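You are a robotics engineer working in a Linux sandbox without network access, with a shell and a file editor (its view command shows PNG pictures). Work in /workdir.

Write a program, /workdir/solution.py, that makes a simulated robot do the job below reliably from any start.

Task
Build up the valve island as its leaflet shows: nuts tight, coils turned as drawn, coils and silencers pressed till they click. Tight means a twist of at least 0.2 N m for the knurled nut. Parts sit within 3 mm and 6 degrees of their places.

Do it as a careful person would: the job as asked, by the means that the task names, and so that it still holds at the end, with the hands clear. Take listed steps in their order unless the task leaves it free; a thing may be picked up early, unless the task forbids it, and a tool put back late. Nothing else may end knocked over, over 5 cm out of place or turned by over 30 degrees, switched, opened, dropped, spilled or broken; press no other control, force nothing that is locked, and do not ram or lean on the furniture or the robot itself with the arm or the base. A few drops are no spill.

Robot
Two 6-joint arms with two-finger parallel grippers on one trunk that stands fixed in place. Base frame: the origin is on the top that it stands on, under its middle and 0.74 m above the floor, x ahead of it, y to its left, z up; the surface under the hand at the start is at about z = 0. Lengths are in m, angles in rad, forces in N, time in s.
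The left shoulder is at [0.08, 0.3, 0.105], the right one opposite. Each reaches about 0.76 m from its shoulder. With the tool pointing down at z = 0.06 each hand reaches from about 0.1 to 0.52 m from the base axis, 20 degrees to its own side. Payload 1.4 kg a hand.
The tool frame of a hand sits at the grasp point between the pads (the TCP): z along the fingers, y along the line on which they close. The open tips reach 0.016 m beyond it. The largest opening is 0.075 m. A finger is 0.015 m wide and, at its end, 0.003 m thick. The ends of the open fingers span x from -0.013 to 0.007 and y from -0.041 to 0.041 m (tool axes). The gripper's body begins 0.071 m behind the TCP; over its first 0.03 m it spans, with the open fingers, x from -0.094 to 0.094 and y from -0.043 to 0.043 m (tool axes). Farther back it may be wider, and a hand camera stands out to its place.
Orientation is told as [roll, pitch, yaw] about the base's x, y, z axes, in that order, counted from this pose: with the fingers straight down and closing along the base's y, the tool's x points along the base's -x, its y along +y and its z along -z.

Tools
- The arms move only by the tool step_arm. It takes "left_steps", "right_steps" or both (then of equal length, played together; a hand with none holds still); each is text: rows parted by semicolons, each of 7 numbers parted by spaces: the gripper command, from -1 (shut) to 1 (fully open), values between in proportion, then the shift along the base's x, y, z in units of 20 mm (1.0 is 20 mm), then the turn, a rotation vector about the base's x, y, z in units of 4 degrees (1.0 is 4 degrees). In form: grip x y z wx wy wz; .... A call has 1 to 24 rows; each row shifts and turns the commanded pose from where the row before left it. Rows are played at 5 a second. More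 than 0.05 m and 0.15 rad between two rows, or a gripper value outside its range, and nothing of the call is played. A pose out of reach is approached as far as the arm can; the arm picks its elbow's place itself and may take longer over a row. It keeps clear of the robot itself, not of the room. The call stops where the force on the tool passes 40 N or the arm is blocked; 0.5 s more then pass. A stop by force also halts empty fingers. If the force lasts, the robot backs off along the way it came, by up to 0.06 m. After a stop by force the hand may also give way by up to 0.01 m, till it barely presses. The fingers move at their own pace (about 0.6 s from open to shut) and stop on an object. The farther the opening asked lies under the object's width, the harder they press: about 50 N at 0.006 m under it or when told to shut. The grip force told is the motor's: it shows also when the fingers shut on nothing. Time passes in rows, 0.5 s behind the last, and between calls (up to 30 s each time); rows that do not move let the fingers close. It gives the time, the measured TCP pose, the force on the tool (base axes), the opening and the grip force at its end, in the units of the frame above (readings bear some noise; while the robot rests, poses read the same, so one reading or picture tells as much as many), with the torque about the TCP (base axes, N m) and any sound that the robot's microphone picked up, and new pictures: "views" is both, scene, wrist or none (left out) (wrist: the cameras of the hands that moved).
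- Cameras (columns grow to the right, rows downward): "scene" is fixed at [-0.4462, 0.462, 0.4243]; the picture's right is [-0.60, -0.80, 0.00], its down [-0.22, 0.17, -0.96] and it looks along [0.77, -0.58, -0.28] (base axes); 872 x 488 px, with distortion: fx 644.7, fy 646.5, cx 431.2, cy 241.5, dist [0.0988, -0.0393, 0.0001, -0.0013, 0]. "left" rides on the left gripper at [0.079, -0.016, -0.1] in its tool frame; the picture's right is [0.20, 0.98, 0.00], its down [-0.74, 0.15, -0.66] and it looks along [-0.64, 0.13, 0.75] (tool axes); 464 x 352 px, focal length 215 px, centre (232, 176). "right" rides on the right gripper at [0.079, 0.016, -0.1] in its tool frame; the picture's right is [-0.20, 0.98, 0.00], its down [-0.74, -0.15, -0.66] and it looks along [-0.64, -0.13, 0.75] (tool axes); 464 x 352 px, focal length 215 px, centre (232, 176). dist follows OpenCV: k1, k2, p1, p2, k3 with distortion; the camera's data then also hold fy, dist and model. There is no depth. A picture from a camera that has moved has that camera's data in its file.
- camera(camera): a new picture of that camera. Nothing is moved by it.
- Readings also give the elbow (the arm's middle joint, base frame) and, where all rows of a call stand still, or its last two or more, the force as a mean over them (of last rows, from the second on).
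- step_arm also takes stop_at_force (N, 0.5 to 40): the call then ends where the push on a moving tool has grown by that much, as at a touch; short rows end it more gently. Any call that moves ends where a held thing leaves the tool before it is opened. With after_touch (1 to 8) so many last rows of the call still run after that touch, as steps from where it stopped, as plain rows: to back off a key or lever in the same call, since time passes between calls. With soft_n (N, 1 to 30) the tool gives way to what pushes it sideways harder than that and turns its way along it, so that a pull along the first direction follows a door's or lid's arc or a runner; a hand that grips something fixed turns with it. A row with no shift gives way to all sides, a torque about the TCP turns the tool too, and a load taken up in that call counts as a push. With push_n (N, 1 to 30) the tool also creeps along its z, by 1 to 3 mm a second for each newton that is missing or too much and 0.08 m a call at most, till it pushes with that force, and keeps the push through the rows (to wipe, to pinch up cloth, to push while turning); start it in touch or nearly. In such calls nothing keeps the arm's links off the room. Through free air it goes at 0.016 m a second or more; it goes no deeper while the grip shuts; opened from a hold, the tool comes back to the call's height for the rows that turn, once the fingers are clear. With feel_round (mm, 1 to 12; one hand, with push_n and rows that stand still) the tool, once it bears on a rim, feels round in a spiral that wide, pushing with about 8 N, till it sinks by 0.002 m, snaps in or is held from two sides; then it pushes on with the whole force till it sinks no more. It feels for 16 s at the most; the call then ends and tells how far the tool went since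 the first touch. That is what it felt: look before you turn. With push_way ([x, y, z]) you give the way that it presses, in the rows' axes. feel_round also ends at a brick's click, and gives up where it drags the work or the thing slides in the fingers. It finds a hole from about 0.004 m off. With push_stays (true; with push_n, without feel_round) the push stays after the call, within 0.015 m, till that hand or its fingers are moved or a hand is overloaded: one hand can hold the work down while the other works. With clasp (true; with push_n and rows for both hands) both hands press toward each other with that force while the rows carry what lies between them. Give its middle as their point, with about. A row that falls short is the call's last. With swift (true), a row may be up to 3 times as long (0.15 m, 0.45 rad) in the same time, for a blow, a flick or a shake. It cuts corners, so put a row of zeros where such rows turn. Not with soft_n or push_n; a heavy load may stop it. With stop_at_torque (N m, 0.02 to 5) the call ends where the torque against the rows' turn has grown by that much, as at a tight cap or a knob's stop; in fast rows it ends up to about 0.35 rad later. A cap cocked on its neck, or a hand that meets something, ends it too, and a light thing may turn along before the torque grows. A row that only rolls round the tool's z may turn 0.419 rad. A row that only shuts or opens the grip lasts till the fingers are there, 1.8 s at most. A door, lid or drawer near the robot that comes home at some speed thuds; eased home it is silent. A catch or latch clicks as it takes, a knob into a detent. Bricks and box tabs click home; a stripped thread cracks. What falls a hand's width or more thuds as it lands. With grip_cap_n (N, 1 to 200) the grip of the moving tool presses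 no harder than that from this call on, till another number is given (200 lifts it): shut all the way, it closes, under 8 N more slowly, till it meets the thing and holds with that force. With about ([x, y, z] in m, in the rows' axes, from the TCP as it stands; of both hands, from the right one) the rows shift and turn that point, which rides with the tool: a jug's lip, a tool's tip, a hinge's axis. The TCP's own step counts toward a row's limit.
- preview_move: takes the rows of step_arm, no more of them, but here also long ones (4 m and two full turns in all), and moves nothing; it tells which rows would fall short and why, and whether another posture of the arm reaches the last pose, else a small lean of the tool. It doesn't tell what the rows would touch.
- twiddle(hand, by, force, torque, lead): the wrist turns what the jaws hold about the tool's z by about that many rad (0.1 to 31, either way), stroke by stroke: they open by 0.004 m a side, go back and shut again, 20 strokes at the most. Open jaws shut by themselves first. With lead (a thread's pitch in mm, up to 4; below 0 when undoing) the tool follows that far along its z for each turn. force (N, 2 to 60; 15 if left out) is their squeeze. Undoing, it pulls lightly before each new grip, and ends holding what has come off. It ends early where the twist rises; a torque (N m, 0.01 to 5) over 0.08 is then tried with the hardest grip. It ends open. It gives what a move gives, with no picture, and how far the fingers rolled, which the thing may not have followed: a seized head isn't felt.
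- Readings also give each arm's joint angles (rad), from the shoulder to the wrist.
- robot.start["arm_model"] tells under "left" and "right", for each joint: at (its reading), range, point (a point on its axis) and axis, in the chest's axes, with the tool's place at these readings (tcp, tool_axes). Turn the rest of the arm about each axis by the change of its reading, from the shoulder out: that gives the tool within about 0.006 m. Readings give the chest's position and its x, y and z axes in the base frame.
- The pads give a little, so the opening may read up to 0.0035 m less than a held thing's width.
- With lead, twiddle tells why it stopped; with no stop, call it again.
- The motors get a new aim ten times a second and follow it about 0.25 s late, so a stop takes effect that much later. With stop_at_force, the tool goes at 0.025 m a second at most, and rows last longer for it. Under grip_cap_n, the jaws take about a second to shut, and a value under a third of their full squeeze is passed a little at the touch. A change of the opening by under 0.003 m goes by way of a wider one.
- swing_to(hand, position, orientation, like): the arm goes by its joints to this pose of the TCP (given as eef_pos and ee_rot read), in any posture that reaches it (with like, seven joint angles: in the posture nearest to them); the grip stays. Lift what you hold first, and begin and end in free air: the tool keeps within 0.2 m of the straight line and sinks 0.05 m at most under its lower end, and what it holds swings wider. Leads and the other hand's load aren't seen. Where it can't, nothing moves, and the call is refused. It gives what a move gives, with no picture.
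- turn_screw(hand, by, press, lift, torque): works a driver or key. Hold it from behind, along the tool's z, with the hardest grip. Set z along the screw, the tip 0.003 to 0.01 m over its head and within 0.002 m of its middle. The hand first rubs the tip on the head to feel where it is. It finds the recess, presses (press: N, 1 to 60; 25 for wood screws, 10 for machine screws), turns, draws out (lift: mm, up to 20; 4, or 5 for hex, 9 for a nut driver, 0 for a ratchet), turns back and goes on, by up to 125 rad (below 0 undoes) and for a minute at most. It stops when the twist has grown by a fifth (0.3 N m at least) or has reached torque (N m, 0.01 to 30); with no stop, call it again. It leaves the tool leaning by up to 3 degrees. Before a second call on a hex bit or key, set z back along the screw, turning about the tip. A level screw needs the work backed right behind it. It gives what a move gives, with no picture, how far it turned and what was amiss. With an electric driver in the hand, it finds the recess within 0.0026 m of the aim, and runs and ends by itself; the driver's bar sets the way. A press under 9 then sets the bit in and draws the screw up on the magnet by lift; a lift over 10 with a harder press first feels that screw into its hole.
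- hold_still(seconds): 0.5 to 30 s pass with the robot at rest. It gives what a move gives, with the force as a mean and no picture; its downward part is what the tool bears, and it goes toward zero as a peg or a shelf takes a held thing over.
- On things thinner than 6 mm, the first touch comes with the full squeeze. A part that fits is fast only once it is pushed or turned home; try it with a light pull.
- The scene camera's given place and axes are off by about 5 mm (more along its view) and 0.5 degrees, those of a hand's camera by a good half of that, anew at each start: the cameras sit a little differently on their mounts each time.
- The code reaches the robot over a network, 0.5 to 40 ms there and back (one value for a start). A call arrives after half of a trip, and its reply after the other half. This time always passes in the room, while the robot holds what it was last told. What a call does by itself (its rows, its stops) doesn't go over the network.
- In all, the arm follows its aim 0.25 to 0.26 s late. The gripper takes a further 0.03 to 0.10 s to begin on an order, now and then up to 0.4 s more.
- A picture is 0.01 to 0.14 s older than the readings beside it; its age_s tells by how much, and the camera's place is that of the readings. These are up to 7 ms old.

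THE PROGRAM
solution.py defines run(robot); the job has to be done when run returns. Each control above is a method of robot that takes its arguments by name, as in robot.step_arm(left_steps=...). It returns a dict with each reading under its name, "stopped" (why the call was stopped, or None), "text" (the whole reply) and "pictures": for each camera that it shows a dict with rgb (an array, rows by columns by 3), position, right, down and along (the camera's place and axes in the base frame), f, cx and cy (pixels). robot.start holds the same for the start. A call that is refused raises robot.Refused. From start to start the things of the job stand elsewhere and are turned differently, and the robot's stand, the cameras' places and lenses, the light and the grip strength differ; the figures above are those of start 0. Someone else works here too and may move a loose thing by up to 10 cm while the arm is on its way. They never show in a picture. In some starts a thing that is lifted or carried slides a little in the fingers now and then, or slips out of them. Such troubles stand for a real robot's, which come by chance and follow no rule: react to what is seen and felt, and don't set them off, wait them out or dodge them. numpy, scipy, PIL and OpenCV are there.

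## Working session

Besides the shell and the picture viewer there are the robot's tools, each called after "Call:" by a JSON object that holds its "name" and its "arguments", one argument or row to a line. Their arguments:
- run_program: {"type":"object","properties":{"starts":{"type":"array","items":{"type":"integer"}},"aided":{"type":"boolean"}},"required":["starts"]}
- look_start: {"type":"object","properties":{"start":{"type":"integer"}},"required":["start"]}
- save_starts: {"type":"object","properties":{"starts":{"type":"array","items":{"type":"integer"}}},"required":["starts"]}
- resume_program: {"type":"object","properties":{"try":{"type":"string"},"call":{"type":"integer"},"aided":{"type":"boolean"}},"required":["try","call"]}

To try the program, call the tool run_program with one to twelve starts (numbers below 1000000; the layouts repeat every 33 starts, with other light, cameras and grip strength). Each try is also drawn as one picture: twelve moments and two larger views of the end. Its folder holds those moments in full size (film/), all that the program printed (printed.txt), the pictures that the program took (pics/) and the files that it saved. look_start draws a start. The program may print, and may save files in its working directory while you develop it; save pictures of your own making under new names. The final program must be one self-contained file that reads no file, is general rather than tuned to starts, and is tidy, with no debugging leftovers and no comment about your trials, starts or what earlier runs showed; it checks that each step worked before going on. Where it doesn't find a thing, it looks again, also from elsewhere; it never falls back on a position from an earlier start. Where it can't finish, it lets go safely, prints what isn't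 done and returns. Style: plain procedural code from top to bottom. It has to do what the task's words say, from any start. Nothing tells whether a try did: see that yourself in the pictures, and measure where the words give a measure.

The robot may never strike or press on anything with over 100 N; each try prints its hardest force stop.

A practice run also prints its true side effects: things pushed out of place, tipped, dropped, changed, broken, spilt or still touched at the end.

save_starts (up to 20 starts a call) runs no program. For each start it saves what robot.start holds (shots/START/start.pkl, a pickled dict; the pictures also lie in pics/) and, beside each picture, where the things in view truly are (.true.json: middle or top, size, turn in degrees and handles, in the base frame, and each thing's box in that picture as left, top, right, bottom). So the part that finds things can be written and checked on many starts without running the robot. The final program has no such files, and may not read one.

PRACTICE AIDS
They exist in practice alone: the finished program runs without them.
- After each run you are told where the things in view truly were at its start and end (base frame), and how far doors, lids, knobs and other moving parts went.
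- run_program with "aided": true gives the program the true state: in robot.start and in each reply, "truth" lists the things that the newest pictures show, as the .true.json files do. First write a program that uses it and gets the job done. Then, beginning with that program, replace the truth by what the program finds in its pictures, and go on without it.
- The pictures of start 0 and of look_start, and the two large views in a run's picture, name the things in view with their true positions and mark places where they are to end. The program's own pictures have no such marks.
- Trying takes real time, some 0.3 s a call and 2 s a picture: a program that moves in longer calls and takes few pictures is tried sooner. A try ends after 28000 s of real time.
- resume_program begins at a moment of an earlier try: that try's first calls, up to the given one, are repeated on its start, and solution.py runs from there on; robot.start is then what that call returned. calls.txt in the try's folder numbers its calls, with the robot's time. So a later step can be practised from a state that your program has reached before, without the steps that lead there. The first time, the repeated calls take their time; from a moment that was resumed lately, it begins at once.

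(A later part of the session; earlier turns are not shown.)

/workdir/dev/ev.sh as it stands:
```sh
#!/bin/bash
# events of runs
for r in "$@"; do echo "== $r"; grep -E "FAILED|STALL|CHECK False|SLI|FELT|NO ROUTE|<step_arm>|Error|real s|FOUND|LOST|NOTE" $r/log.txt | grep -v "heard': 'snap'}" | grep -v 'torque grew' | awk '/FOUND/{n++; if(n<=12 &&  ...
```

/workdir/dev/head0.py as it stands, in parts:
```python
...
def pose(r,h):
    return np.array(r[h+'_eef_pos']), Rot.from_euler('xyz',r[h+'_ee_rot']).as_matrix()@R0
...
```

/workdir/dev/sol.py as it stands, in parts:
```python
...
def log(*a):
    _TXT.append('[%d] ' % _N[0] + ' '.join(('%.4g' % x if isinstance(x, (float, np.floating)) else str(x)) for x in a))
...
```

Call:
{"name": "run_program", "arguments": {
  "starts": [7,8,9,15],
  "aided": true
}}

```text
start 7: the program ran to its end; ended at 1200 s after 622 calls; force stops 0; side effects: air silencer is still touched; picture: runs/018_start7/film.png
truly, at the start (base frame, m): blue valve middle [0.067, 0.464, 0.026], turned 38.0 degrees; yellow valve middle [0.284, 0.641, 0.026], turned 4.0 degrees; red valve middle [0.388, 0.285, 0.026], turned 19.0 degrees; knurled nut middle [0.39, 0.189, 0.008], turned 46.0 degrees; solenoid coil middle [0.377, -0.047, 0.013], turned -67.0 degrees; knurled nut middle [0.238, -0.142, 0.008], turned 114.0 degrees; solenoid coil middle [0.375, 0.064, 0.013], turned -73.0 degrees; knurled nut middle [0.183, -0.097, 0.008], turned -51.0 degrees; solenoid coil middle [0.08, 0.087, 0.013], turned 30.0 degrees; silencer middle [0.158, 0.366, 0.022], turned 108.0 degrees; silencer middle [0.292, 0.382, 0.022], turned 38.0 degrees; leaflet middle [0.552, 0.288, 0.133], turned -93.0 degrees; silencer stand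 middle [0.315, 0.455, 0.009], turned -90.0 degrees
truly, at the end (base frame, m): blue valve middle [0.24, 0.28, 0.058], turned -90.0 degrees; yellow valve middle [0.24, 0.23, 0.058], turned -90.0 degrees; red valve middle [0.24, 0.18, 0.058], turned -90.0 degrees; knurled nut middle [0.226, 0.28, 0.068], turned 123.0 degrees; solenoid coil middle [0.276, 0.23, 0.073], turned -90.0 degrees; knurled nut middle [0.226, 0.18, 0.068], turned 23.0 degrees; solenoid coil middle [0.276, 0.28, 0.073], turned -90.0 degrees; knurled nut middle [0.226, 0.23, 0.068], turned -115.0 degrees; solenoid coil middle [0.276, 0.18, 0.073], turned -90.0 degrees; silencer middle [0.238, 0.138, 0.082], turned -63.0 degrees; silencer middle [0.24, 0.324, 0.043], turned -23.0 degrees; silencer stand middle [0.315, 0.455, 0.009], turned -90.0 degrees; leaflet middle [0.552, 0.288, 0.133], turned -93.0 degrees
 sight_seat
    return camera_pose(view) @ fit_island(view, seat, view["mask"] | grown(figure, 3)) @ seat
                               ~~~~~~~~~~^^^^^^^^^^^^^^^^^^^^^^^^^^^^^^^^^^^^^^^^^^^^^
  File "solution.py", line 1448, in fit_island
    pieces = [shifted_piece(piece, part["seat"][:3, 3]) for part in WORLD["parts"]
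              ~~~~~~~~~~~~~^^^^^^^^^^^^^^^^^^^^^^^^^^^^
  File "solution.py", line 1443, in shifted_piece
    return (piece[0], *np.add(piece[1:], (*by, by[2], 0, 0) if piece[0] == "cone" else (*by, 0)))
                       ~~~~~~^^^^^^^^^^^^^^^^^^^^^^^^^^^^^^^^^^^^^^^^^^^^^^^^^^^^^^^^^^^^^^^^^^^
ValueError: operands could not be broadcast together with shapes (6,) (4,)

start 8: the program ran to its end; ended at 2362 s after 1348 calls; force stops 1, the hardest at 41 N; side effects: none; picture: runs/018_start8/film.png
truly, at the start (base frame, m): blue valve middle [0.158, 0.617, 0.026], turned 59.0 degrees; yellow valve middle [0.282, 0.649, 0.026], turned 160.0 degrees; red valve middle [0.139, 0.531, 0.026], turned -102.0 degrees; knurled nut middle [0.244, -0.041, 0.008], turned -102.0 degrees; solenoid coil middle [0.114, 0.184, 0.013], turned 136.0 degrees; knurled nut middle [0.244, -0.092, 0.008], turned -64.0 degrees; solenoid coil middle [0.178, -0.085, 0.013], turned -83.0 degrees; knurled nut middle [0.364, 0.3, 0.008], turned -144.0 degrees; solenoid coil middle [0.316, -0.035, 0.013], turned 130.0 degrees; silencer middle [0.123, 0.345, 0.022], turned -140.0 degrees; silencer middle [0.19, 0.388, 0.022], turned -92.0 degrees; leaflet middle [0.586, 0.319, 0.133], turned -103.0 degrees; silencer stand middle [0.365, 0.505, 0.009], turned -90.0 degrees
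truly, at the end (base frame, m): blue valve middle [0.29, 0.33, 0.058], turned -90.0 degrees; yellow valve middle [0.29, 0.28, 0.058], turned -91.0 degrees; red valve middle [0.29, 0.23, 0.058], turned -90.0 degrees; knurled nut middle [0.276, 0.281, 0.068], turned 134.0 degrees; solenoid coil middle [0.114, 0.184, 0.013], turned 136.0 degrees; knurled nut middle [0.259, -0.098, 0.008], turned -110.0 degrees; solenoid coil middle [0.178, -0.085, 0.013], turned -83.0 degrees; knurled nut middle [0.276, 0.33, 0.068], turned -157.0 degrees; solenoid coil middle [0.316, -0.035, 0.013], turned 130.0 degrees; silencer middle [0.123, 0.345, 0.022], turned -140.0 degrees; silencer middle [0.19, 0.388, 0.022], turned -92.0 degrees; silencer stand middle [0.365, 0.505, 0.009], turned -90.0 degrees; leaflet middle [0.586, 0.319, 0.133], turned -103.0 degrees
Not done: nut of the yellow valve, nut of the red valve, coil of the blue valve, coil of the yellow valve, coil of the red valve, left silencer, right silencer

start 9: the program ran to its end; ended at 1308 s after 974 calls; force stops 0; side effects: air silencer is still touched; picture: runs/018_start9/film.png
truly, at the start (base frame, m): blue valve middle [0.267, 0.205, 0.026], turned -99.0 degrees; yellow valve middle [0.195, 0.296, 0.026], turned 73.0 degrees; red valve middle [0.394, 0.347, 0.026], turned 171.0 degrees; knurled nut middle [0.379, -0.11, 0.008], turned -50.0 degrees; solenoid coil middle [0.401, -0.181, 0.013], turned -57.0 degrees; knurled nut middle [0.232, -0.239, 0.008], turned -76.0 degrees; solenoid coil middle [0.173, -0.199, 0.013], turned 64.0 degrees; solenoid coil middle [0.191, -0.413, 0.013], turned -109.0 degrees; silencer middle [0.175, 0.041, 0.022], turned 65.0 degrees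; silencer middle [0.476, 0.231, 0.022], turned -29.0 degrees; silencer stand middle [0.365, 0.205, 0.009], turned -90.0 degrees; leaflet middle [0.591, -0.126, 0.133], turned -97.0 degrees; notebook middle [0.64, 0.45, 0.007], turned -82.0 degrees
truly, at the end (base frame, m): blue valve middle [0.29, 0.03, 0.058], turned -90.0 degrees; yellow valve middle [0.29, -0.021, 0.058], turned -91.0 degrees; red valve middle [0.29, -0.07, 0.058], turned -90.0 degrees; knurled nut middle [0.276, -0.02, 0.068], turned 142.0 degrees; solenoid coil middle [0.326, 0.03, 0.073], turned -90.0 degrees; knurled nut middle [0.276, 0.03, 0.068], turned -17.0 degrees; solenoid coil middle [0.326, -0.021, 0.073], turned -90.0 degrees; knurled nut middle [0.276, -0.07, 0.068], turned 76.0 degrees; solenoid coil middle [0.326, -0.07, 0.073], turned -90.0 degrees; silencer middle [0.29, 0.074, 0.043], turned 86.0 degrees; silencer middle [0.288, -0.113, 0.084], turned -58.0 degrees; leaflet middle [0.591, -0.126, 0.133], turned -97.0 degrees; silencer stand middle [0.365, 0.205, 0.009], turned -90.0 degrees
 sight_seat
    return camera_pose(view) @ fit_island(view, seat, view["mask"] | grown(figure, 3)) @ seat
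                               ~~~~~~~~~~^^^^^^^^^^^^^^^^^^^^^^^^^^^^^^^^^^^^^^^^^^^^^
  File "solution.py", line 1448, in fit_island
    pieces = [shifted_piece(piece, part["seat"][:3, 3]) for part in WORLD["parts"]
              ~~~~~~~~~~~~~^^^^^^^^^^^^^^^^^^^^^^^^^^^^
  File "solution.py", line 1443, in shifted_piece
    return (piece[0], *np.add(piece[1:], (*by, by[2], 0, 0) if piece[0] == "cone" else (*by, 0)))
                       ~~~~~~^^^^^^^^^^^^^^^^^^^^^^^^^^^^^^^^^^^^^^^^^^^^^^^^^^^^^^^^^^^^^^^^^^^
ValueError: operands could not be broadcast together with shapes (6,) (4,)

start 15: the program ran to its end; ended at 1180 s after 664 calls; force stops 0; side effects: none; picture: runs/018_start15/film.png
truly, at the start (base frame, m): blue valve middle [0.183, 0.071, 0.026], turned -129.0 degrees; yellow valve middle [0.432, 0.247, 0.026], turned -55.0 degrees; red valve middle [0.123, -0.089, 0.026], turned 72.0 degrees; knurled nut middle [0.41, -0.108, 0.008], turned -25.0 degrees; solenoid coil middle [0.413, -0.376, 0.013], turned -110.0 degrees; knurled nut middle [0.13, -0.211, 0.008], turned 36.0 degrees; solenoid coil middle [0.205, -0.335, 0.013], turned -92.0 degrees; knurled nut middle [0.352, -0.397, 0.008], turned 92.0 degrees; solenoid coil middle [0.151, -0.45, 0.013], turned 159.0 degrees; silencer middle [0.395, 0.012, 0.022], turned -13.0 degrees; silencer middle [0.394, -0.166, 0.022], turned 44.0 degrees; silencer stand middle [0.365, 0.105, 0.009], turned -90.0 degrees; notebook middle [0.64, 0.35, 0.007], turned -82.0 degrees; leaflet middle [0.61, -0.056, 0.133], turned -80.0 degrees
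truly, at the end (base frame, m): blue valve middle [0.29, -0.069, 0.058], turned -88.0 degrees; yellow valve middle [0.29, -0.119, 0.058], turned -89.0 degrees; red valve middle [0.29, -0.169, 0.058], turned -87.0 degrees; knurled nut middle [0.276, -0.17, 0.068], turned 170.0 degrees; solenoid coil middle [0.411, -0.352, 0.014], turned -25.0 degrees; knurled nut middle [0.276, -0.12, 0.068], turned -29.0 degrees; solenoid coil middle [0.326, -0.119, 0.073], turned -90.0 degrees; knurled nut middle [0.276, -0.07, 0.068], turned -33.0 degrees; solenoid coil middle [0.326, -0.068, 0.073], turned -90.0 degrees; silencer middle [0.395, 0.012, 0.022], turned -13.0 degrees; silencer middle [0.394, -0.166, 0.022], turned 44.0 degrees; silencer stand middle [0.365, 0.105, 0.009], turned -90.0 degrees; leaflet middle [0.61, -0.056, 0.133], turned -80.0 degrees; notebook middle [0.64, 0.35, 0.007], turned -82.0 degrees
Not done: coil of the red valve, left silencer, right silencer
```

```bash
cd /workdir; N=30 dev/ev.sh runs/018_start*
```

```text
== runs/018_start15
[109]   SLIPPED [179.14  81.17  93.36]
[110]   PICK FAILED
[116] FOUND blue valve [181.84  78.91  25.78] tilt 0.0326 11.63 0.9774
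[124]   PICK FAILED
[128] FOUND blue valve [155.88 142.15  25.41] tilt 0.1096 8.784 1
[168]   SLIPPED [420.36 240.8   84.1 ]
[169]   PICK FAILED
[173] FOUND yellow valve [418.06 252.51  22.21] tilt 0.4003 11.47 0.9833
[297]    <step_arm> {'stopped': 'stopped in row 3 (right hand): the held thing left the tool; the commanded pose is now the measured one'}
[507]    <step_arm> {'stopped': 'stopped in row 3 (right hand): the held thing left the tool; the commanded pose is now the measured one'}
[553]    <step_arm> {'stopped': 'stopped in row 3 (right hand): the held thing left the tool; the commanded pose is now the measured one'}
[553]   SLIPPED [ 404.93 -376.66   87.93]
[554]   PICK FAILED
[558] FOUND grey coil [ 410.65 -357.32   13.62] tilt 90.18 5.978 0.8929
[645]    <step_arm> {'stopped': "stopped in row 6 (right hand): the force on the tool changed by as much as was asked; the commanded pose now lies on the row's line, as f
[646]   STALL [-1.6 -0.6 23.  -0.1  0.1 -0. ] [-0.02  0.    0.03]
[663] NOTE no move coil of the red valve [('loose', array([ 410.65, -357.32,   13.62]))]
[664] real s 587.8 cpu 72.33
== runs/018_start7
[188]   SLID
[272]   PICK FAILED
[278] FOUND grey nut [183.92 -97.84   7.83] tilt 0.03021 2.893 0.8182
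[296]   SLID
[384]   SLID
[600]   SLID
ValueError: operands could not be broadcast together with shapes (6,) (4,) 
[622] real s 578.5 cpu 67.61
== runs/018_start8
[1211]   SLID
[1222]    <step_arm> {'stopped': "stopped in row 4 (left hand): the force on the tool changed by as much as was asked; the commanded pose now lies on the row's line, as f
[1223]   STALL [-1.9 -0.9 16.8  0.3  1.1  0.1] [ 3.35  0.83 -5.08]
[1231]    <step_arm> {'stopped': "stopped in row 4 (left hand): the force on the tool changed by as much as was asked; the commanded pose now lies on the row's line, as f
[1232]   STALL [-0.6 -0.7 17.   0.1  0.1 -0.2] [ 3.52  0.87 -5.34]
[1240]    <step_arm> {'stopped': "stopped in row 4 (left hand): the force on the tool changed by as much as was asked; the commanded pose now lies on the row's line, as f
[1241]    <step_arm> {'the left tool went since the first touch': [-0.0005, -0.0009, -0.0005]}
[1241]   FELT [ 2.1 -1.1 16.7  0.7  3.8  0.4] 
[1242]    <step_arm> {'stopped': "stopped in row 5 (left hand): the force on the tool changed by as much as was asked; the commanded pose now lies on the row's line, as f
[1243]   STALL [-2.  -1.1 16.3  0.8  5.2  0.4] [ 2.92  0.72 -4.43]
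[1250]   SLID
[1257]    <step_arm> {'stopped': "stopped in row 4 (left hand): the force on the tool changed by as much as was asked; the commanded pose now lies on the row's line, as f
[1258]   STALL [-1.8 -1.1 16.1 -0.3  0.9  0.1] [ 2.93  0.73 -4.44]
[1262]   PUT FAILED
[1265]   SLID
[1283]   SLID
[1294]    <step_arm> {'stopped': "stopped in row 4 (left hand): the force on the tool changed by as much as was asked; the commanded pose now lies on the row's line, as f
[1295]   STALL [ 0.6  0.9 17.2 -0.   2.  -0.4] [ 4.63  1.24 -7.41]
[1303]    <step_arm> {'stopped': "stopped in row 4 (left hand): the force on the tool changed by as much as was asked; the commanded pose now lies on the row's line, as f
[1304]   STALL [-0.7  0.5 17.2 -0.2  0.1 -0.1] [ 4.87  1.3  -7.81]
[1316]    <step_arm> {'stopped': "stopped in row 5 (left hand): the force on the tool changed by as much as was asked; the commanded pose now lies on the row's line, as f
[1317]    <step_arm> {'the left tool went since the first touch': [-0.0002, -0.0005, 0.0002]}
[1317]   FELT [ 4.7  0.8 20.6 -0.5 -2.2 -0.8] 
[1318]    <step_arm> {'stopped': "stopped in row 4 (left hand): the force on the tool changed by as much as was asked; the commanded pose now lies on the row's line, as f
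[1319]   SLID
[1319]   STALL [-3.  -0.  18.5 -0.   0.8 -0.6] [  6.4    1.75 -10.38]
[1334]   SLID
[1334]   STALL [-1.2 -0.5 17.2  0.8  3.1 -0.4] [ 6.38  1.75 -9.93]
[1338]   PUT FAILED
[1348] real s 1371 cpu 161
== runs/018_start9
[189]   PICK FAILED
[193] FOUND red valve [465.22 364.57  23.54] tilt 0.1671 11.22 0.9816
[354]   SLID
[596]   SLID
ValueError: operands could not be broadcast together with shapes (6,) (4,) 
[974] real s 670.3 cpu 73.64
```

```bash
cd /workdir && sed -i 's/if piece\[0\] == "cone" else (\*by, 0)/if piece[0] != "ring" else (*by, 0)/' src/80_handle.py && cat > dev/sh.sh <<'E'
#!/bin/bash
# sh.sh run from to : log lines of these calls, shortened
awk -v a=$2 -v b=$3 '{n=substr($1,2)+0} n>=a&&n<=b' /workdir/runs/$1/log.txt | grep -v "<preview" | sed -E "s/the commanded pose.*//; s/stopped in row/row/; s/\{'stopped': //; s/ +/ /g; s/\[ /[/g; s/'//g; s/push_way: \[0, 0, -1\]//" | cut -c1-${W:-175}
E
chmod +x dev/sh.sh; dev/sh.sh 018_start15 107 110; dev/sh.sh 018_start15 166 169; dev/sh.sh 018_start15 286 303;  dev/sh.sh 018_start15 503 510; dev/sh.sh 018_start15 551 554; grep -E "OFF SEAT valve" runs/018_start15/log.txt
```

```text
[107] play right 1 {grip_cap_n: 200} lag [0.4 0.8 -0.4 0.3 -0. -0.1] F [0.3 2.1 2.1] T [-0.08 -0.13 0.03] w 0.0276 49.8
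[108] play right 4 {} lag [0.5 -0.8 -3.5 -0.2 -0. 0.1] F [-0.1 0.7 -2.5] T [0.03 -0.02 -0.01] w 0.0276 50.4
[109] play right 3 {} lag [0.2 1.2 1.2 0. -0. 0.1] F [-0.4 -0.5 -0.8] T [0.05 -0.06 -0.02] w 0 35.3
[109] SLIPPED [179.14 81.17 93.36]
[110] play right 1 {} lag [-0.3 0.3 1.3 0.3 0.1 -0. ] F [0.2 -1. -1.3] T [0.02 -0.02 0. ] w 0.0462 0
[110] PICK FAILED
[166] play left 1 {grip_cap_n: 200} lag [-0. 0.3 -1. -0. 0. 0.1] F [-1.3 -0.2 0.2] T [0.02 -0.09 -0.02] w 0.0276 49.7
[167] play left 4 {} lag [-2.2 0.8 -3.2 0.4 0.3 -0.1] F [0.9 0.9 -1.9] T [0. 0.02 -0.03] w 0.0276 50.1
[168] play left 3 {} lag [1.5 -1.8 0.5 0.2 0.1 0.1] F [-2.5 0.9 -2.2] T [-0.05 -0.02 -0.04] w 0 34.4
[168] SLIPPED [420.36 240.8 84.1 ]
[169] play left 1 {} lag [2.1 -0.5 1.5 -0.1 -0.3 0.1] F [-1.9 0.5 -1.2] T [0. 0. 0.03] w 0.0455 0
[169] PICK FAILED
[286] play right 1 {} lag [0.2 0.4 -4.3 0.1 0.2 -0. ] F [1.3 2.2 0. ] T [-0.01 0.01 0. ] w 0.036 0.1
[287] play right 24 {stop_at_torque: 0.6} lag [-0.6 0.8 -5.9 -0.1 0.1 -0.4] F [-1. -1.4 -0.5] T [0.03 -0.01 -0.03] w 0.036 0
[288] play right 1 {grip_cap_n: 30} lag [-0.4 -1.4 -5.5 -0.3 0.1 -0.3] F [-1.8 -1.5 -0.6] T [0.03 -0.06 -0.02] w 0.0252 29.8
[289] play right 24 {stop_at_torque: 0.2} lag [-0.9 0.8 -5.8 -0.5 0.5 0.3] F [1.2 1.9 1.6] T [0.08 0.02 0.1 ] w 0.0252 29.7
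[289] stroke False 1.959 -0.8343 [0.08 0.02 0.1 ] [1.2 1.9 1.6]
[290] play right 1 {} lag [-0.5 1. -5.9 -0.5 0.2 0. ] F [-0.1 1. -1.5] T [0.04 0. 0.03] w 0.0364 0.1
[291] play right 24 {stop_at_torque: 0.6} lag [-0.2 -0.5 -5.9 -0.3 0. -0.2] F [1.6 1.9 3.6] T [-0.05 0.01 -0.07] w 0.0364 0.5
[292] play right 1 {grip_cap_n: 30} lag [-0.2 -1.4 -5.7 -0.2 0. -0.2] F [-1.3 -1.4 0.2] T [0.18 -0.13 0.04] w 0.0252 28
[293] play right 24 {stop_at_torque: 0.2} lag [-1.3 0.5 -5.9 0.1 0.2 0.4] F [-3.4 -2.3 0.4] T [0.23 -0.05 0.01] w 0.0252 28.1
[293] stroke False 1.316 -0.8333 [0.23 -0.05 0.01] [-3.4 -2.3 0.4]
[294] play right 1 {} lag [-1.6 0.5 -5.7 0.2 0.5 0.4] F [-0.3 -0.4 -0.1] T [0.02 0.02 0.01] w 0.0364 0
[295] <step_arm> row 13 (right hand): the torque grew by the amount asked; 
[295] play right 24 {stop_at_torque: 0.6} lag [6.7 -2.2 -7. -0.3 -0.2 -108.6] F [1.9 0.4 -0.4] T [0.03 -0.04 -0.43] w 0.0388 13
[296] play right 1 {grip_cap_n: 200} lag [0.1 -0.3 -0.1 -0.1 0.4 0.1] F [-1.7 -0.4 0.3] T [-0.02 -0.05 -0.5 ] w 0.0388 15.4
[297] <step_arm> row 3 (right hand): the held thing left the tool; 
[297] play right 4 {} lag [0.6 -1.2 -0.3 0.7 -0.1 22.1] F [-2.3 -1.8 -0.6] T [-0.02 -0.03 -0.02] w 0.036 0
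[298] play right 4 {} lag [0.6 0.8 -1. 0.2 0. 0.5] F [2.6 0.7 0.1] T [0. 0.06 0.04] w 0.036 0.1
[299] island [0.4 0.1 1.4 0.2 0.1 -0.1] 0.7637 808
[299] OFF SEAT nut [-0.1 0. 1.7 -0. 0.2 0. ] 0.84 84
[300] play right 1 {} lag [-0.1 0.4 -1.3 0.1 -0. 0.1] F [-0.4 -0.1 0.2] T [0.01 0.02 0.01] w 0.036 0
[301] play right 2 {} lag [-1.1 0.3 -0.9 0.1 -0. 0.1] F [0.6 0.1 -0.5] T [0.04 0. 0. ] w 0.036 0.1
[301] strokes right 2.46 -0.8395 0.06045 0
[302] play right 1 {} lag [-0.3 0.3 1. 0. 0.2 0.1] F [-0.9 -2. -1.1] T [0.01 0. 0.01] w 0.0448 0.1
[303] play right 2 {} lag [-0.3 0.1 -0.5 -0.1 0.3 0.1] F [1.1 2.4 1.1] T [-0.04 0. -0.02] w 0.0448 0
[503] play right 1 {stop_at_torque: 0.2} lag [0.1 -0.1 -5.4 -0.2 -0.1 0.5] F [2.2 -0.4 3.4] T [0.11 0.05 0.1 ] w 0.0252 27.9
[503] stroke False 0.5872 -1.106 [0.11 0.05 0.1 ] [2.2 -0.4 3.4]
[504] play right 1 {} lag [-0.4 -1.3 -5. -0.6 -0.1 0.7] F [-0.9 -0.5 -0.1] T [-0.02 0.02 -0.04] w 0.036 0
[505] <step_arm> row 16 (right hand): the torque grew by the amount asked; 
[505] play right 24 {stop_at_torque: 0.6} lag [7.3 3.2 -6. 0.6 0.4 -85.1] F [0.3 0.7 0.4] T [-0.02 0.03 -0.41] w 0.0385 11.6
[506] play right 1 {grip_cap_n: 200} lag [-0.1 -0.1 -0. -0.1 -0. 0.1] F [-1.3 -1. -0.1] T [0.03 -0.08 -0.49] w 0.0385 14.4
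[507] <step_arm> row 3 (right hand): the held thing left the tool; 
[507] play right 5 {} lag [-0.5 -0.3 -1.2 0.2 -0.3 28.7] F [0.5 1.1 0.1] T [0.01 0. -0.03] w 0.0353 0.1
[508] play right 5 {} lag [0.6 -1. -1.7 -0. 0.2 -0. ] F [0.6 -0.1 -1.2] T [0.02 0.01 0.07] w 0.0353 0
[509] island [-0. -0.4 0.6 -0.2 0. -0.3] 0.6691 817
[509] OFF SEAT nut [-0. -0. 0.2 -0.1 -0.1 0. ] 0.87 87
[510] play right 1 {} lag [1.2 -0.4 -1. 0.1 -0.2 -0.1] F [-2.6 -1.5 -1.5] T [0.01 -0.02 -0.02] w 0.0353 0.1
[551] play right 1 {grip_cap_n: 200} lag [0.1 -1.4 -0.3 0.1 0.1 -0.1] F [0.1 0.3 -0.2] T [-0.01 0.02 0.01] w 0.0276 50.2
[552] play right 4 {} lag [-0.5 -1.2 -2.4 0. 0.1 -0.2] F [-0.1 0. -2.4] T [0. -0.02 -0.01] w 0.0276 50
[553] <step_arm> row 3 (right hand): the held thing left the tool; 
[553] play right 3 {} lag [0.6 -0.3 0.4 -0.1 0. -0.1] F [0.9 -1. 0.1] T [0. 0. 0.01] w 0 35.6
[553] SLIPPED [404.93 -376.66 87.93]
[554] play right 1 {} lag [-0. -0.2 -0.1 0.1 0. -0.1] F [0. 0. 0.5] T [-0.03 0.01 -0.02] w 0.0462 0
[554] PICK FAILED
[159]   OFF SEAT valve [ 0.1  0.3 -0.4 -0.3  0.1  0.6] 0.9717 206
[195]   OFF SEAT valve [ 0.2  0.1  0.2 -0.1 -0.1  0.2] 0.8222 185
[228]   OFF SEAT valve [-0.1 -0.4 -0.8  0.3  0.2 -0.3] 0.9043 189
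```

```bash
cd /workdir && grep -E "MOVE|FAILED|SLI|FOUND|CHECK|passed|left the" runs/018_start8/log.txt | sed -E "s/ +/ /g" | cut -c1-150 | sed -n '13,75p'
```

```text
[99] MOVE valve left cost 2.288 last True from [154.94 620.57 26.2 ] to [291.05 330.56 32.01] w 0.046 lean -0.06496
[124] CHECK True
[124] MOVE valve left cost 4.506 last False from [281.31 652.78 25.57] to [250. 480. 0.] w 0.046 lean -7.577
[144] MOVE valve left cost 2.281 last True from [250. 480. 25.5] to [291.12 280.56 32.01] w 0.046 lean -0
[166] CHECK True
[166] MOVE valve left cost 2.283 last True from [136.79 534.24 27.07] to [291.18 230.56 32.01] w 0.046 lean 0.1801
[188] CHECK True
[188] MOVE nut left cost 2.274 last True from [363.92 302.14 7.87] to [277.05 330.54 60.01] w 0.044 lean 0.003197
[203] SLID
[318] CHECK True
[318] MOVE nut left cost 2.286 last True from [244.89 -39.09 7.75] to [277.12 280.54 60.01] w 0.044 lean 0.007617
[329] <step_arm> {'stopped': 'stopped in row 3 (left hand): the held thing left the tool; the commanded pose is now the measured one'}
[329] SLIPPED [252.41 -31.8 91.27]
[330] PUT FAILED
[338] FOUND grey nut [243.76 -40.96 7.18] tilt 0.0318 3.382 0.9219
[338] MOVE nut left cost 2.293 last True from [243.76 -40.96 7.18] to [277.12 280.54 60.01] w 0.044 lean 0.02721
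[346] PICK FAILED
[352] FOUND grey nut [164.03 9.71 7.82] tilt 0.04553 3.225 0.8857
[353] MOVE nut left cost 2.268 last True from [164.03 9.71 7.82] to [277.12 280.54 60.01] w 0.044 lean -0.003015
[364] SLIPPED [164.67 6.6 84.16]
[365] PICK FAILED
[369] FOUND grey nut [139.77 49.62 7.43] tilt 0.005245 1.525 0.7534
[371] MOVE nut left cost 2.265 last True from [139.77 49.62 7.43] to [277.12 280.54 60.01] w 0.044 lean 0.004304
[670] CHECK False
[670] MOVE nut left cost 2.31 last True from [244.71 -93.23 7.84] to [277.12 280.54 60.01] w 0.044 lean 0.01375
[685] SLID
[714] SLID
[724] PUT FAILED
[733] MOVE nut left cost 2.31 last True from [244.71 -93.23 7.84] to [277.12 280.54 60.01] w 0.044 lean 0.01375
[744] <step_arm> {'stopped': 'stopped in row 3 (left hand): the held thing left the tool; the commanded pose is now the measured one'}
[744] SLIPPED [248.75 -90.91 56.86]
[745] PICK FAILED
[751] FOUND grey nut [254.85 -94.5 7.51] tilt 0.0218 2.745 0.84
[751] MOVE nut left cost 2.323 last True from [254.85 -94.5 7.51] to [277.12 280.54 60.01] w 0.044 lean -0.01548
[765] SLID
[784] SLID
[828] PUT FAILED
[837] MOVE nut left cost 2.338 last True from [254.85 -94.5 7.51] to [277.12 280.54 60.01] w 0.044 lean -0.01548
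[849] SLID
[887] SLID
[901] <step_arm> {'stopped': 'stopped in row 4 (left hand): the force on the tool passed its limit at 41 N (the readings are from after the stop); the
[906] PUT FAILED
[915] MOVE nut left cost 2.341 last True from [254.85 -94.5 7.51] to [277.12 280.54 60.01] w 0.044 lean -0.01548
[929] SLID
[974] PUT FAILED
[983] MOVE nut left cost 2.347 last True from [254.85 -94.5 7.51] to [277.12 280.54 60.01] w 0.044 lean -0.01548
[995] SLID
[1012] SLID
[1025] SLID
[1027] SLID
[1052] PUT FAILED
[1055] SLID
[1061] MOVE nut left cost 2.352 last True from [254.85 -94.5 7.51] to [277.12 280.54 60.01] w 0.044 lean -0.01548
[1073] SLID
[1082] SLID
[1095] SLID
[1118] PUT FAILED
[1127] MOVE nut left cost 2.458 last True from [254.85 -94.5 7.51] to [277.12 280.54 60.01] w 0.044 lean -7.512
[1139] SLID
[1190] PUT FAILED
[1199] MOVE nut left cost 2.834 last True from [254.85 -94.5 7.51] to [277.12 280.54 60.01] w 0.044 lean 7.487
[1211] SLID
[1250] SLID
```

```bash
cd /workdir && W=140 dev/sh.sh 018_start15 249 286 | grep -v "stroke F"; W=150 dev/sh.sh 018_start8 371 412 | grep -v "stroke F"; dev/sh.sh 018_start8 412 670 | grep -E "strokes|OFF|TWIST|<step" | head -20
```

```text
[249] play right 4 {stop_at_force: 12} lag [-1.2 0.2 0.4 0.5 0.5 0.1] F [1.2 2.3 4.9] T [-0.01 0. 0.03] w 0.0248 50.7
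[249] lowered 0.5028 
[250] play right 6 {push_n: 4, } lag [-1.5 0.3 0.2 0.5 0.5 0.1] F [0.9 1.7 6.6] T [-0.08 0.04 -0.02] w 0.0248 50.4
[250] pushed 0.3029 [0.9 1.7 6.6]
[251] play right 1 {} lag [0.2 -0. 0.4 -0.1 0.1 -0.1] F [-0.5 -0.8 -0.2] T [0. -0.02 0.03] w 0.0437 0
[252] play right 2 {} lag [0.1 -0.9 -3.3 -0.3 -0.5 0. ] F [-0.3 0.6 -1.1] T [0.03 -0.04 -0.04] w 0.0437 0
[253] play right 2 {} lag [0.1 -1. 0.4 -0.1 0.1 0.1] F [-1.7 -2. -1.5] T [0.03 0.03 0.01] w 0.0437 0.1
[253] strokes right 2.46 -0.8395 0.06045 0
[254] play right 21 {} lag [0.6 -0.3 -0.7 0.2 -0.2 0.2] F [-2.2 -1.1 -0.8] T [0.04 0.02 0.03] w 0.0448 0.1
[255] play right 2 {} lag [-1.3 1.3 1.1 -0.2 0.1 -0. ] F [1.2 -0.6 0.6] T [-0.02 0.03 -0.01] w 0.0448 0
[256] island [-0.6 1.4 1. 0.1 0.1 0.1] 0.8019 862
[256] OFF SEAT nut [-0. -0.1 7.1 0.4 -0. -0. ] 0.8627 88
[257] play right 4 {stop_at_force: 25} lag [0.1 -0.3 1. -0.2 0.1 -0.2] F [-0.1 0.7 1.3] T [-0.01 0.04 -0.01] w 0.036 0.1
[258] play right 18 {stop_at_torque: 0.6} lag [-0.6 0.4 -0.9 -0. 0.1 -0.3] F [1.4 2.3 0.5] T [-0.01 0. -0.06] w 0.036 0
[259] play right 1 {grip_cap_n: 30} lag [-0.5 -1. -1.3 -0.3 0. -0.2] F [-1.6 -2.5 0.3] T [0.15 -0.12 0.02] w 0.0252 28.2
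[260] play right 24 {stop_at_torque: 0.2} lag [-1.7 0.5 -1.3 -0.2 0.4 0.3] F [4.1 3.5 -0.6] T [-0.07 0.16 0.06] w 0.0252 28.7
[261] play right 1 {} lag [-1.9 0.4 -1.8 -0.3 0.5 0.3] F [-1. -0.5 0.5] T [0. 0. 0.] w 0.036 0.1
[262] play right 24 {stop_at_torque: 0.6} lag [0.2 0.6 -0.2 -0. 0.1 -0.2] F [3.1 2.7 0.3] T [0.03 -0.01 -0.03] w 0.036 0.1
[263] play right 1 {grip_cap_n: 30} lag [-0.1 -1. -0.5 -0.6 0.1 -0.2] F [2.6 2.2 -0.1] T [-0.1 0.15 -0.04] w 0.0252 28.1
[264] play right 24 {stop_at_torque: 0.2} lag [-0.8 0.6 -1.4 -0.2 0.5 0.4] F [1.4 1.5 -0.1] T [0.05 -0.06 0.03] w 0.0252 28.3
[265] play right 1 {} lag [-1.1 0.6 -1.4 -0.2 0.4 0.1] F [0.4 1.5 0.6] T [0.04 0.02 0.03] w 0.036 0.1
[266] play right 24 {stop_at_torque: 0.6} lag [-0.7 -0.1 -1.7 0.1 0.1 -0.5] F [1.3 4. 0.9] T [-0.01 0.01 -0.06] w 0.036 0
[267] play right 1 {grip_cap_n: 30} lag [-0.7 -1.2 -1.4 -0.2 0.1 -0.2] F [1.8 2.4 1.2] T [-0.1 0.11 0. ] w 0.0248 28.1
[268] play right 24 {stop_at_torque: 0.2} lag [-1.2 0.6 -2.5 -0.2 0.4 0. ] F [1.9 2.2 2. ] T [-0.07 0.1 0.07] w 0.0248 27.4
[269] play right 1 {} lag [-1.8 0.6 -2.4 -0.2 0.5 0.1] F [0.2 0. 0.5] T [-0.01 0. -0.02] w 0.036 0.1
[270] play right 24 {stop_at_torque: 0.6} lag [-0.5 -0.6 -3.8 -0. 0.1 -0.4] F [2.2 0.8 0.9] T [-0.02 -0.02 -0.05] w 0.036 0
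[271] play right 1 {grip_cap_n: 30} lag [-0.5 -1.3 -3.6 -0.1 0.1 -0.3] F [0.1 -0.8 0.6] T [-0.01 0. 0.03] w 0.0252 28.8
[272] play right 24 {stop_at_torque: 0.2} lag [-1.2 0.7 -3.7 -0.2 0.3 -0.2] F [2.7 3.6 -0.1] T [-0.1 0.16 0.05] w 0.0252 28.9
[273] play right 1 {} lag [-1.3 0.7 -4.1 -0.2 0.4 -0.2] F [-0.6 0.4 0.1] T [-0.03 0.01 0.02] w 0.0364 0
[274] play right 24 {stop_at_torque: 0.6} lag [-0.7 0.8 -2. 0.1 0.2 -0.7] F [1.8 1.8 1. ] T [0.01 -0.01 -0.04] w 0.0364 0.1
[275] play right 1 {grip_cap_n: 30} lag [-1.8 -0.9 -2.3 -0.7 0.1 -0.4] F [2.1 2.3 0.2] T [-0.21 0.15 -0.08] w 0.0252 28.5
[276] play right 24 {stop_at_torque: 0.2} lag [-1.2 0.5 -3. 0.1 0.6 0. ] F [2.4 3.8 3.1] T [-0.03 0.03 0.05] w 0.0252 27.9
[277] play right 1 {} lag [-1.3 0.6 -2.9 0.1 0.8 0. ] F [-0.9 0.3 0. ] T [-0.01 -0.01 0.01] w 0.036 0.1
[278] play right 24 {stop_at_torque: 0.6} lag [-0.5 0.1 -4.4 -0. 0.1 -0.7] F [2.4 3.8 0.8] T [-0.04 -0.03 -0.05] w 0.036 0
[279] play right 1 {grip_cap_n: 30} lag [-0.6 -1. -4. -0.6 0.1 -0.6] F [1.7 2.5 0.6] T [-0.13 0.11 -0.05] w 0.0252 29
[280] play right 24 {stop_at_torque: 0.2} lag [-0.9 0.2 -4.5 -0.1 0.4 0.3] F [0.7 2.6 0.5] T [0.15 -0.11 0.05] w 0.0252 29.4
[281] play right 1 {stop_at_torque: 0.2} lag [-1.1 0.5 -4.6 -0.1 0.5 0.5] F [1.2 1.7 0.2] T [0.1 -0.09 0.07] w 0.0252 29.4
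[282] play right 1 {} lag [-0.4 -0.3 -4.6 -0.1 0.2 -0.3] F [0.1 0.7 -1.4] T [0.03 0. 0.02] w 0.0364 0.1
[283] play right 24 {stop_at_torque: 0.6} lag [-0.6 0.6 -5.2 0.3 0.1 -0.3] F [2.1 1.7 1. ] T [-0.01 0. -0.05] w 0.0364 0
[284] play right 1 {grip_cap_n: 30} lag [-0.9 -1.1 -4.6 -0.4 0.1 -0.2] F [2. 1.8 1. ] T [-0.15 0.1 -0.03] w 0.0248 27.4
[285] play right 24 {stop_at_torque: 0.2} lag [-1.5 0.4 -5.3 -0.3 0.8 0.1] F [-2.6 -1.6 -0.2] T [0.22 -0.16 0.05] w 0.0248 28.1
[286] play right 1 {} lag [0.2 0.4 -4.3 0.1 0.2 -0. ] F [1.3 2.2 0. ] T [-0.01 0.01 0. ] w 0.036 0.1
[371] MOVE nut left cost 2.265 last True from [139.77 49.62 7.43] to [277.12 280.54 60.01] w 0.044 lean 0.004304
[372] play left 17 {} lag [-0.1 0.4 0. 0.2 -0.2 0. ] F [1. -1.8 0.9] T [0.03 0.03 -0.04] w 0.0436 0
[373] again nut [-0.8 -0.3 0.1 0. 0.1 0. ] dz -0.3323 score 0.7143 seen 1
[374] play left 5 {stop_at_force: 18} lag [0.6 -0.2 0.2 0.2 -0. 0.2] F [-0.4 -0.3 0.4] T [0.05 -0.01 0.02] w 0.0436 0.1
[375] again nut [-0.7 -0.1 0.1 0. -0.2 0. ] dz -0.1858 score 0.8 seen 1
[376] play left 4 {stop_at_force: 18} lag [1. 0.2 0. 0.3 0.1 0.2] F [0.6 -1.5 0. ] T [0.05 0.01 0.05] w 0.0436 0
[377] again nut [-0.3 0.3 -0.5 -0.1 0.2 0. ] dz -0.6464 score 0.6897 seen 1
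[378] play left 1 {grip_cap_n: 200} lag [0.4 0.3 -0.6 0.4 0.1 0. ] F [0.3 -0.3 0.5] T [0. 0. -0.01] w 0.0248 57.8
[379] play left 4 {} lag [-0. 0.1 -0.9 -0. -0. -0.1] F [0.5 0. -1.5] T [-0.03 -0.02 -0.02] w 0.0248 57.7
[380] play left 3 {} lag [-0.4 0. -0.2 0.1 -0. -0.1] F [0.3 0.9 -1.7] T [0.01 -0.01 0. ] w 0.0248 57.4
[381] play left 22 {} lag [1.3 0.4 -0.6 -0. -0.1 0.4] F [-2.2 0.7 -1.1] T [0.05 0. 0. ] w 0.0248 58
[382] held [0.9 0.2 -0.2 -0. -0.2 -0. ] 0.7463 50
[382] island [-0.7 0.2 -0.2 0. 0. 0. ] 0.7761 891
[383] play left 2 {} lag [-0.5 -0.3 0.9 -0.1 0.1 0. ] F [-2.4 0.2 -0.9] T [-0.02 -0.03 0. ] w 0.0248 58.1
[384] held [-0.1 0. 0.1 -0. 0.9 -0. ] 0.7463 50
[384] island [-0.3 -0. -0.2 -0.1 0.4 -0.1] 0.7645 899
[384] error [-1.5 -0.1 20.9 0.1 0.6 0. ] lag [0.3 0.1 -0.4 0. -0.1 -0. ]
[385] play left 1 {} lag [0.3 -0.4 0.8 0. 0.2 0.1] F [0.1 -0.4 0.7] T [0. 0.01 -0.03] w 0.0248 57.9
[386] held [0. 0. -0. -0. -0.3 0. ] 0.7612 51
[386] island [-0.3 -0.2 -0.4 -0. 0.2 -0.1] 0.7596 910
[386] error [0.3 -0. 15.5 0. -0.1 0. ] lag [0. 0.3 -0.6 -0. -0.1 -0. ]
[387] play left 4 {stop_at_force: 12} lag [0.2 -0.1 0.8 0.1 0. 0.1] F [-0.2 -0.8 0.8] T [-0.01 0.02 0.01] w 0.0248 58.3
[387] lowered 0.2946 
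[388] play left 6 {push_n: 4, } lag [0.3 -0.6 -7.1 0.1 0.1 -0.2] F [0.6 0.4 -0.2] T [-0.02 0.01 0.02] w 0.0248 57.6
[388] pushed -7.622 [0.6 0.4 -0.2]
[389] play left 1 {} lag [-0.1 0.1 -0.5 0. -0.1 -0.1] F [0. 0.4 -0.8] T [-0.05 0. -0.04] w 0.0436 0
[390] play left 3 {} lag [0.1 0.1 -1.8 -0.1 0.1 0.1] F [0.2 -0.9 -1. ] T [0. -0.02 -0.02] w 0.0436 0.1
[391] play left 2 {} lag [-0.7 0.1 0. -0.1 0.1 0.1] F [-0.6 0. -1.9] T [-0.03 -0.02 0.01] w 0.0436 0
[391] strokes left 1.559 -1.741 -0.04076 0
[392] play left 2 {} lag [0.4 0.2 -0.2 0.2 -0.4 -0. ] F [-1.6 -0.1 0. ] T [0.06 0.04 0. ] w 0.0448 0.1
[393] play left 2 {} lag [-0.9 0.5 0.7 0.2 -0.1 -0. ] F [-2.5 -0.3 -1.2] T [-0.01 -0.03 0.01] w 0.0448 0
[394] island [-0.4 0.7 -0.6 0.1 0.3 0.1] 0.7904 909
[394] OFF SEAT nut [-0. 0. -4.1 0. -0.2 0. ] 0.8454 82
[395] play left 6 {stop_at_force: 25} lag [-0.1 -0.2 0.7 0.2 0.3 -0. ] F [0.8 -0.3 0.9] T [0. 0.04 0. ] w 0.0356 0.1
[396] play left 12 {stop_at_torque: 0.6} lag [-0.5 -0.9 0.1 -0.3 0.2 -0.1] F [2.7 -0.9 0.7] T [0.06 -0.02 -0.04] w 0.0356 0.1
[397] play left 1 {grip_cap_n: 30} lag [-1.2 -0.3 0.1 -0.1 0.1 0. ] F [-0.1 -0.1 0. ] T [-0.03 0.01 0.03] w 0.0252 28.1
[398] play left 24 {stop_at_torque: 0.2} lag [0.3 0.5 0.9 -0.2 0.6 0.4] F [2.1 0.1 1.4] T [-0.06 0.02 -0.01] w 0.0252 28.2
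[399] play left 1 {} lag [0. 0.5 0.4 -0.1 0.4 -0. ] F [1.2 0.1 0.6] T [0.01 -0.01 0. ] w 0.036 0.1
[400] play left 24 {stop_at_torque: 0.6} lag [-0.8 -0.4 0.4 -0.5 0.2 -0.1] F [2.6 0.2 1.2] T [-0.05 -0.01 -0.05] w 0.036 0.1
[401] play left 1 {grip_cap_n: 30} lag [-1.1 -0.4 0.4 -0.1 0.2 0.2] F [-0.1 -0.4 0. ] T [-0.02 0.02 0.01] w 0.0248 28.6
[402] play left 24 {stop_at_torque: 0.2} lag [0.1 0.3 1.2 -0.2 0.3 0.4] F [2.3 0.1 0.3] T [0.02 0. 0.05] w 0.0248 28.8
[403] play left 1 {} lag [0.8 0.1 0.5 -0.3 0.5 0.4] F [-0.2 0.4 1.5] T [0. 0.06 0. ] w 0.036 0
[404] play left 24 {stop_at_torque: 0.6} lag [-0.5 -1.2 0.3 -0.1 0.3 0.5] F [1.4 -0.4 -0.5] T [0.02 -0.01 -0.04] w 0.036 0.1
[405] play left 1 {grip_cap_n: 30} lag [-1. -0.5 0.3 0.2 0.1 0.2] F [-1.1 -0.5 0.1] T [-0.05 0.01 0. ] w 0.0248 27.2
[406] play left 24 {stop_at_torque: 0.2} lag [0.3 0.9 0.7 -0.3 0.3 0.6] F [1.2 -0.1 -0.1] T [-0.01 -0.05 0.06] w 0.0248 27.4
[407] play left 1 {} lag [0.4 0.7 0.7 -0.3 0.2 0.7] F [0.2 -0.3 -0.2] T [0.02 0.02 0.01] w 0.036 0
[408] play left 24 {stop_at_torque: 0.6} lag [-0.4 -1.5 1.1 -0.2 0.3 0.3] F [1.9 -0.5 0.2] T [-0.02 -0.04 -0.03] w 0.036 0.1
[409] play left 1 {stop_at_torque: 0.6} lag [-1.3 -0.8 1. -0.2 0.1 0.2] F [0.9 0.6 0.1] T [-0.04 -0.02 -0.04] w 0.036 0
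[410] play left 1 {grip_cap_n: 30} lag [-0.6 -0.2 0.3 -0.2 0.1 0.2] F [0.4 -0.7 0.1] T [-0.01 0. -0.03] w 0.0252 27.7
[411] play left 24 {stop_at_torque: 0.2} lag [0.6 0.3 0.8 -0.2 0.3 0.9] F [3.4 -0.6 0.8] T [-0.01 -0.03 0.04] w 0.0252 27.2
[412] play left 1 {} lag [0.9 0.5 0.5 -0.3 0.3 0.4] F [0.2 0. -0.5] T [0.01 0. 0.01] w 0.036 0.1
[482] OFF SEAT nut [-0. -0.2 -4.4 0.1 -0.1 -0. ] 0.8557 83
[484] strokes left 1.559 -1.741 -0.04076 0
[487] OFF SEAT nut [-0. -0.2 -4.5 0.3 -0.2 -0. ] 0.8866 86
[574] OFF SEAT nut [0.1 -0.2 -4. 0.2 0.2 -0. ] 0.8469 83
[576] strokes left 1.559 -1.741 -0.04076 0
[579] OFF SEAT nut [0.1 -0.1 -3.9 0.4 -0. 0. ] 0.8247 80
[668] OFF SEAT nut [0.1 -0.1 -4.2 0.3 0.2 -0. ] 0.7732 75
```

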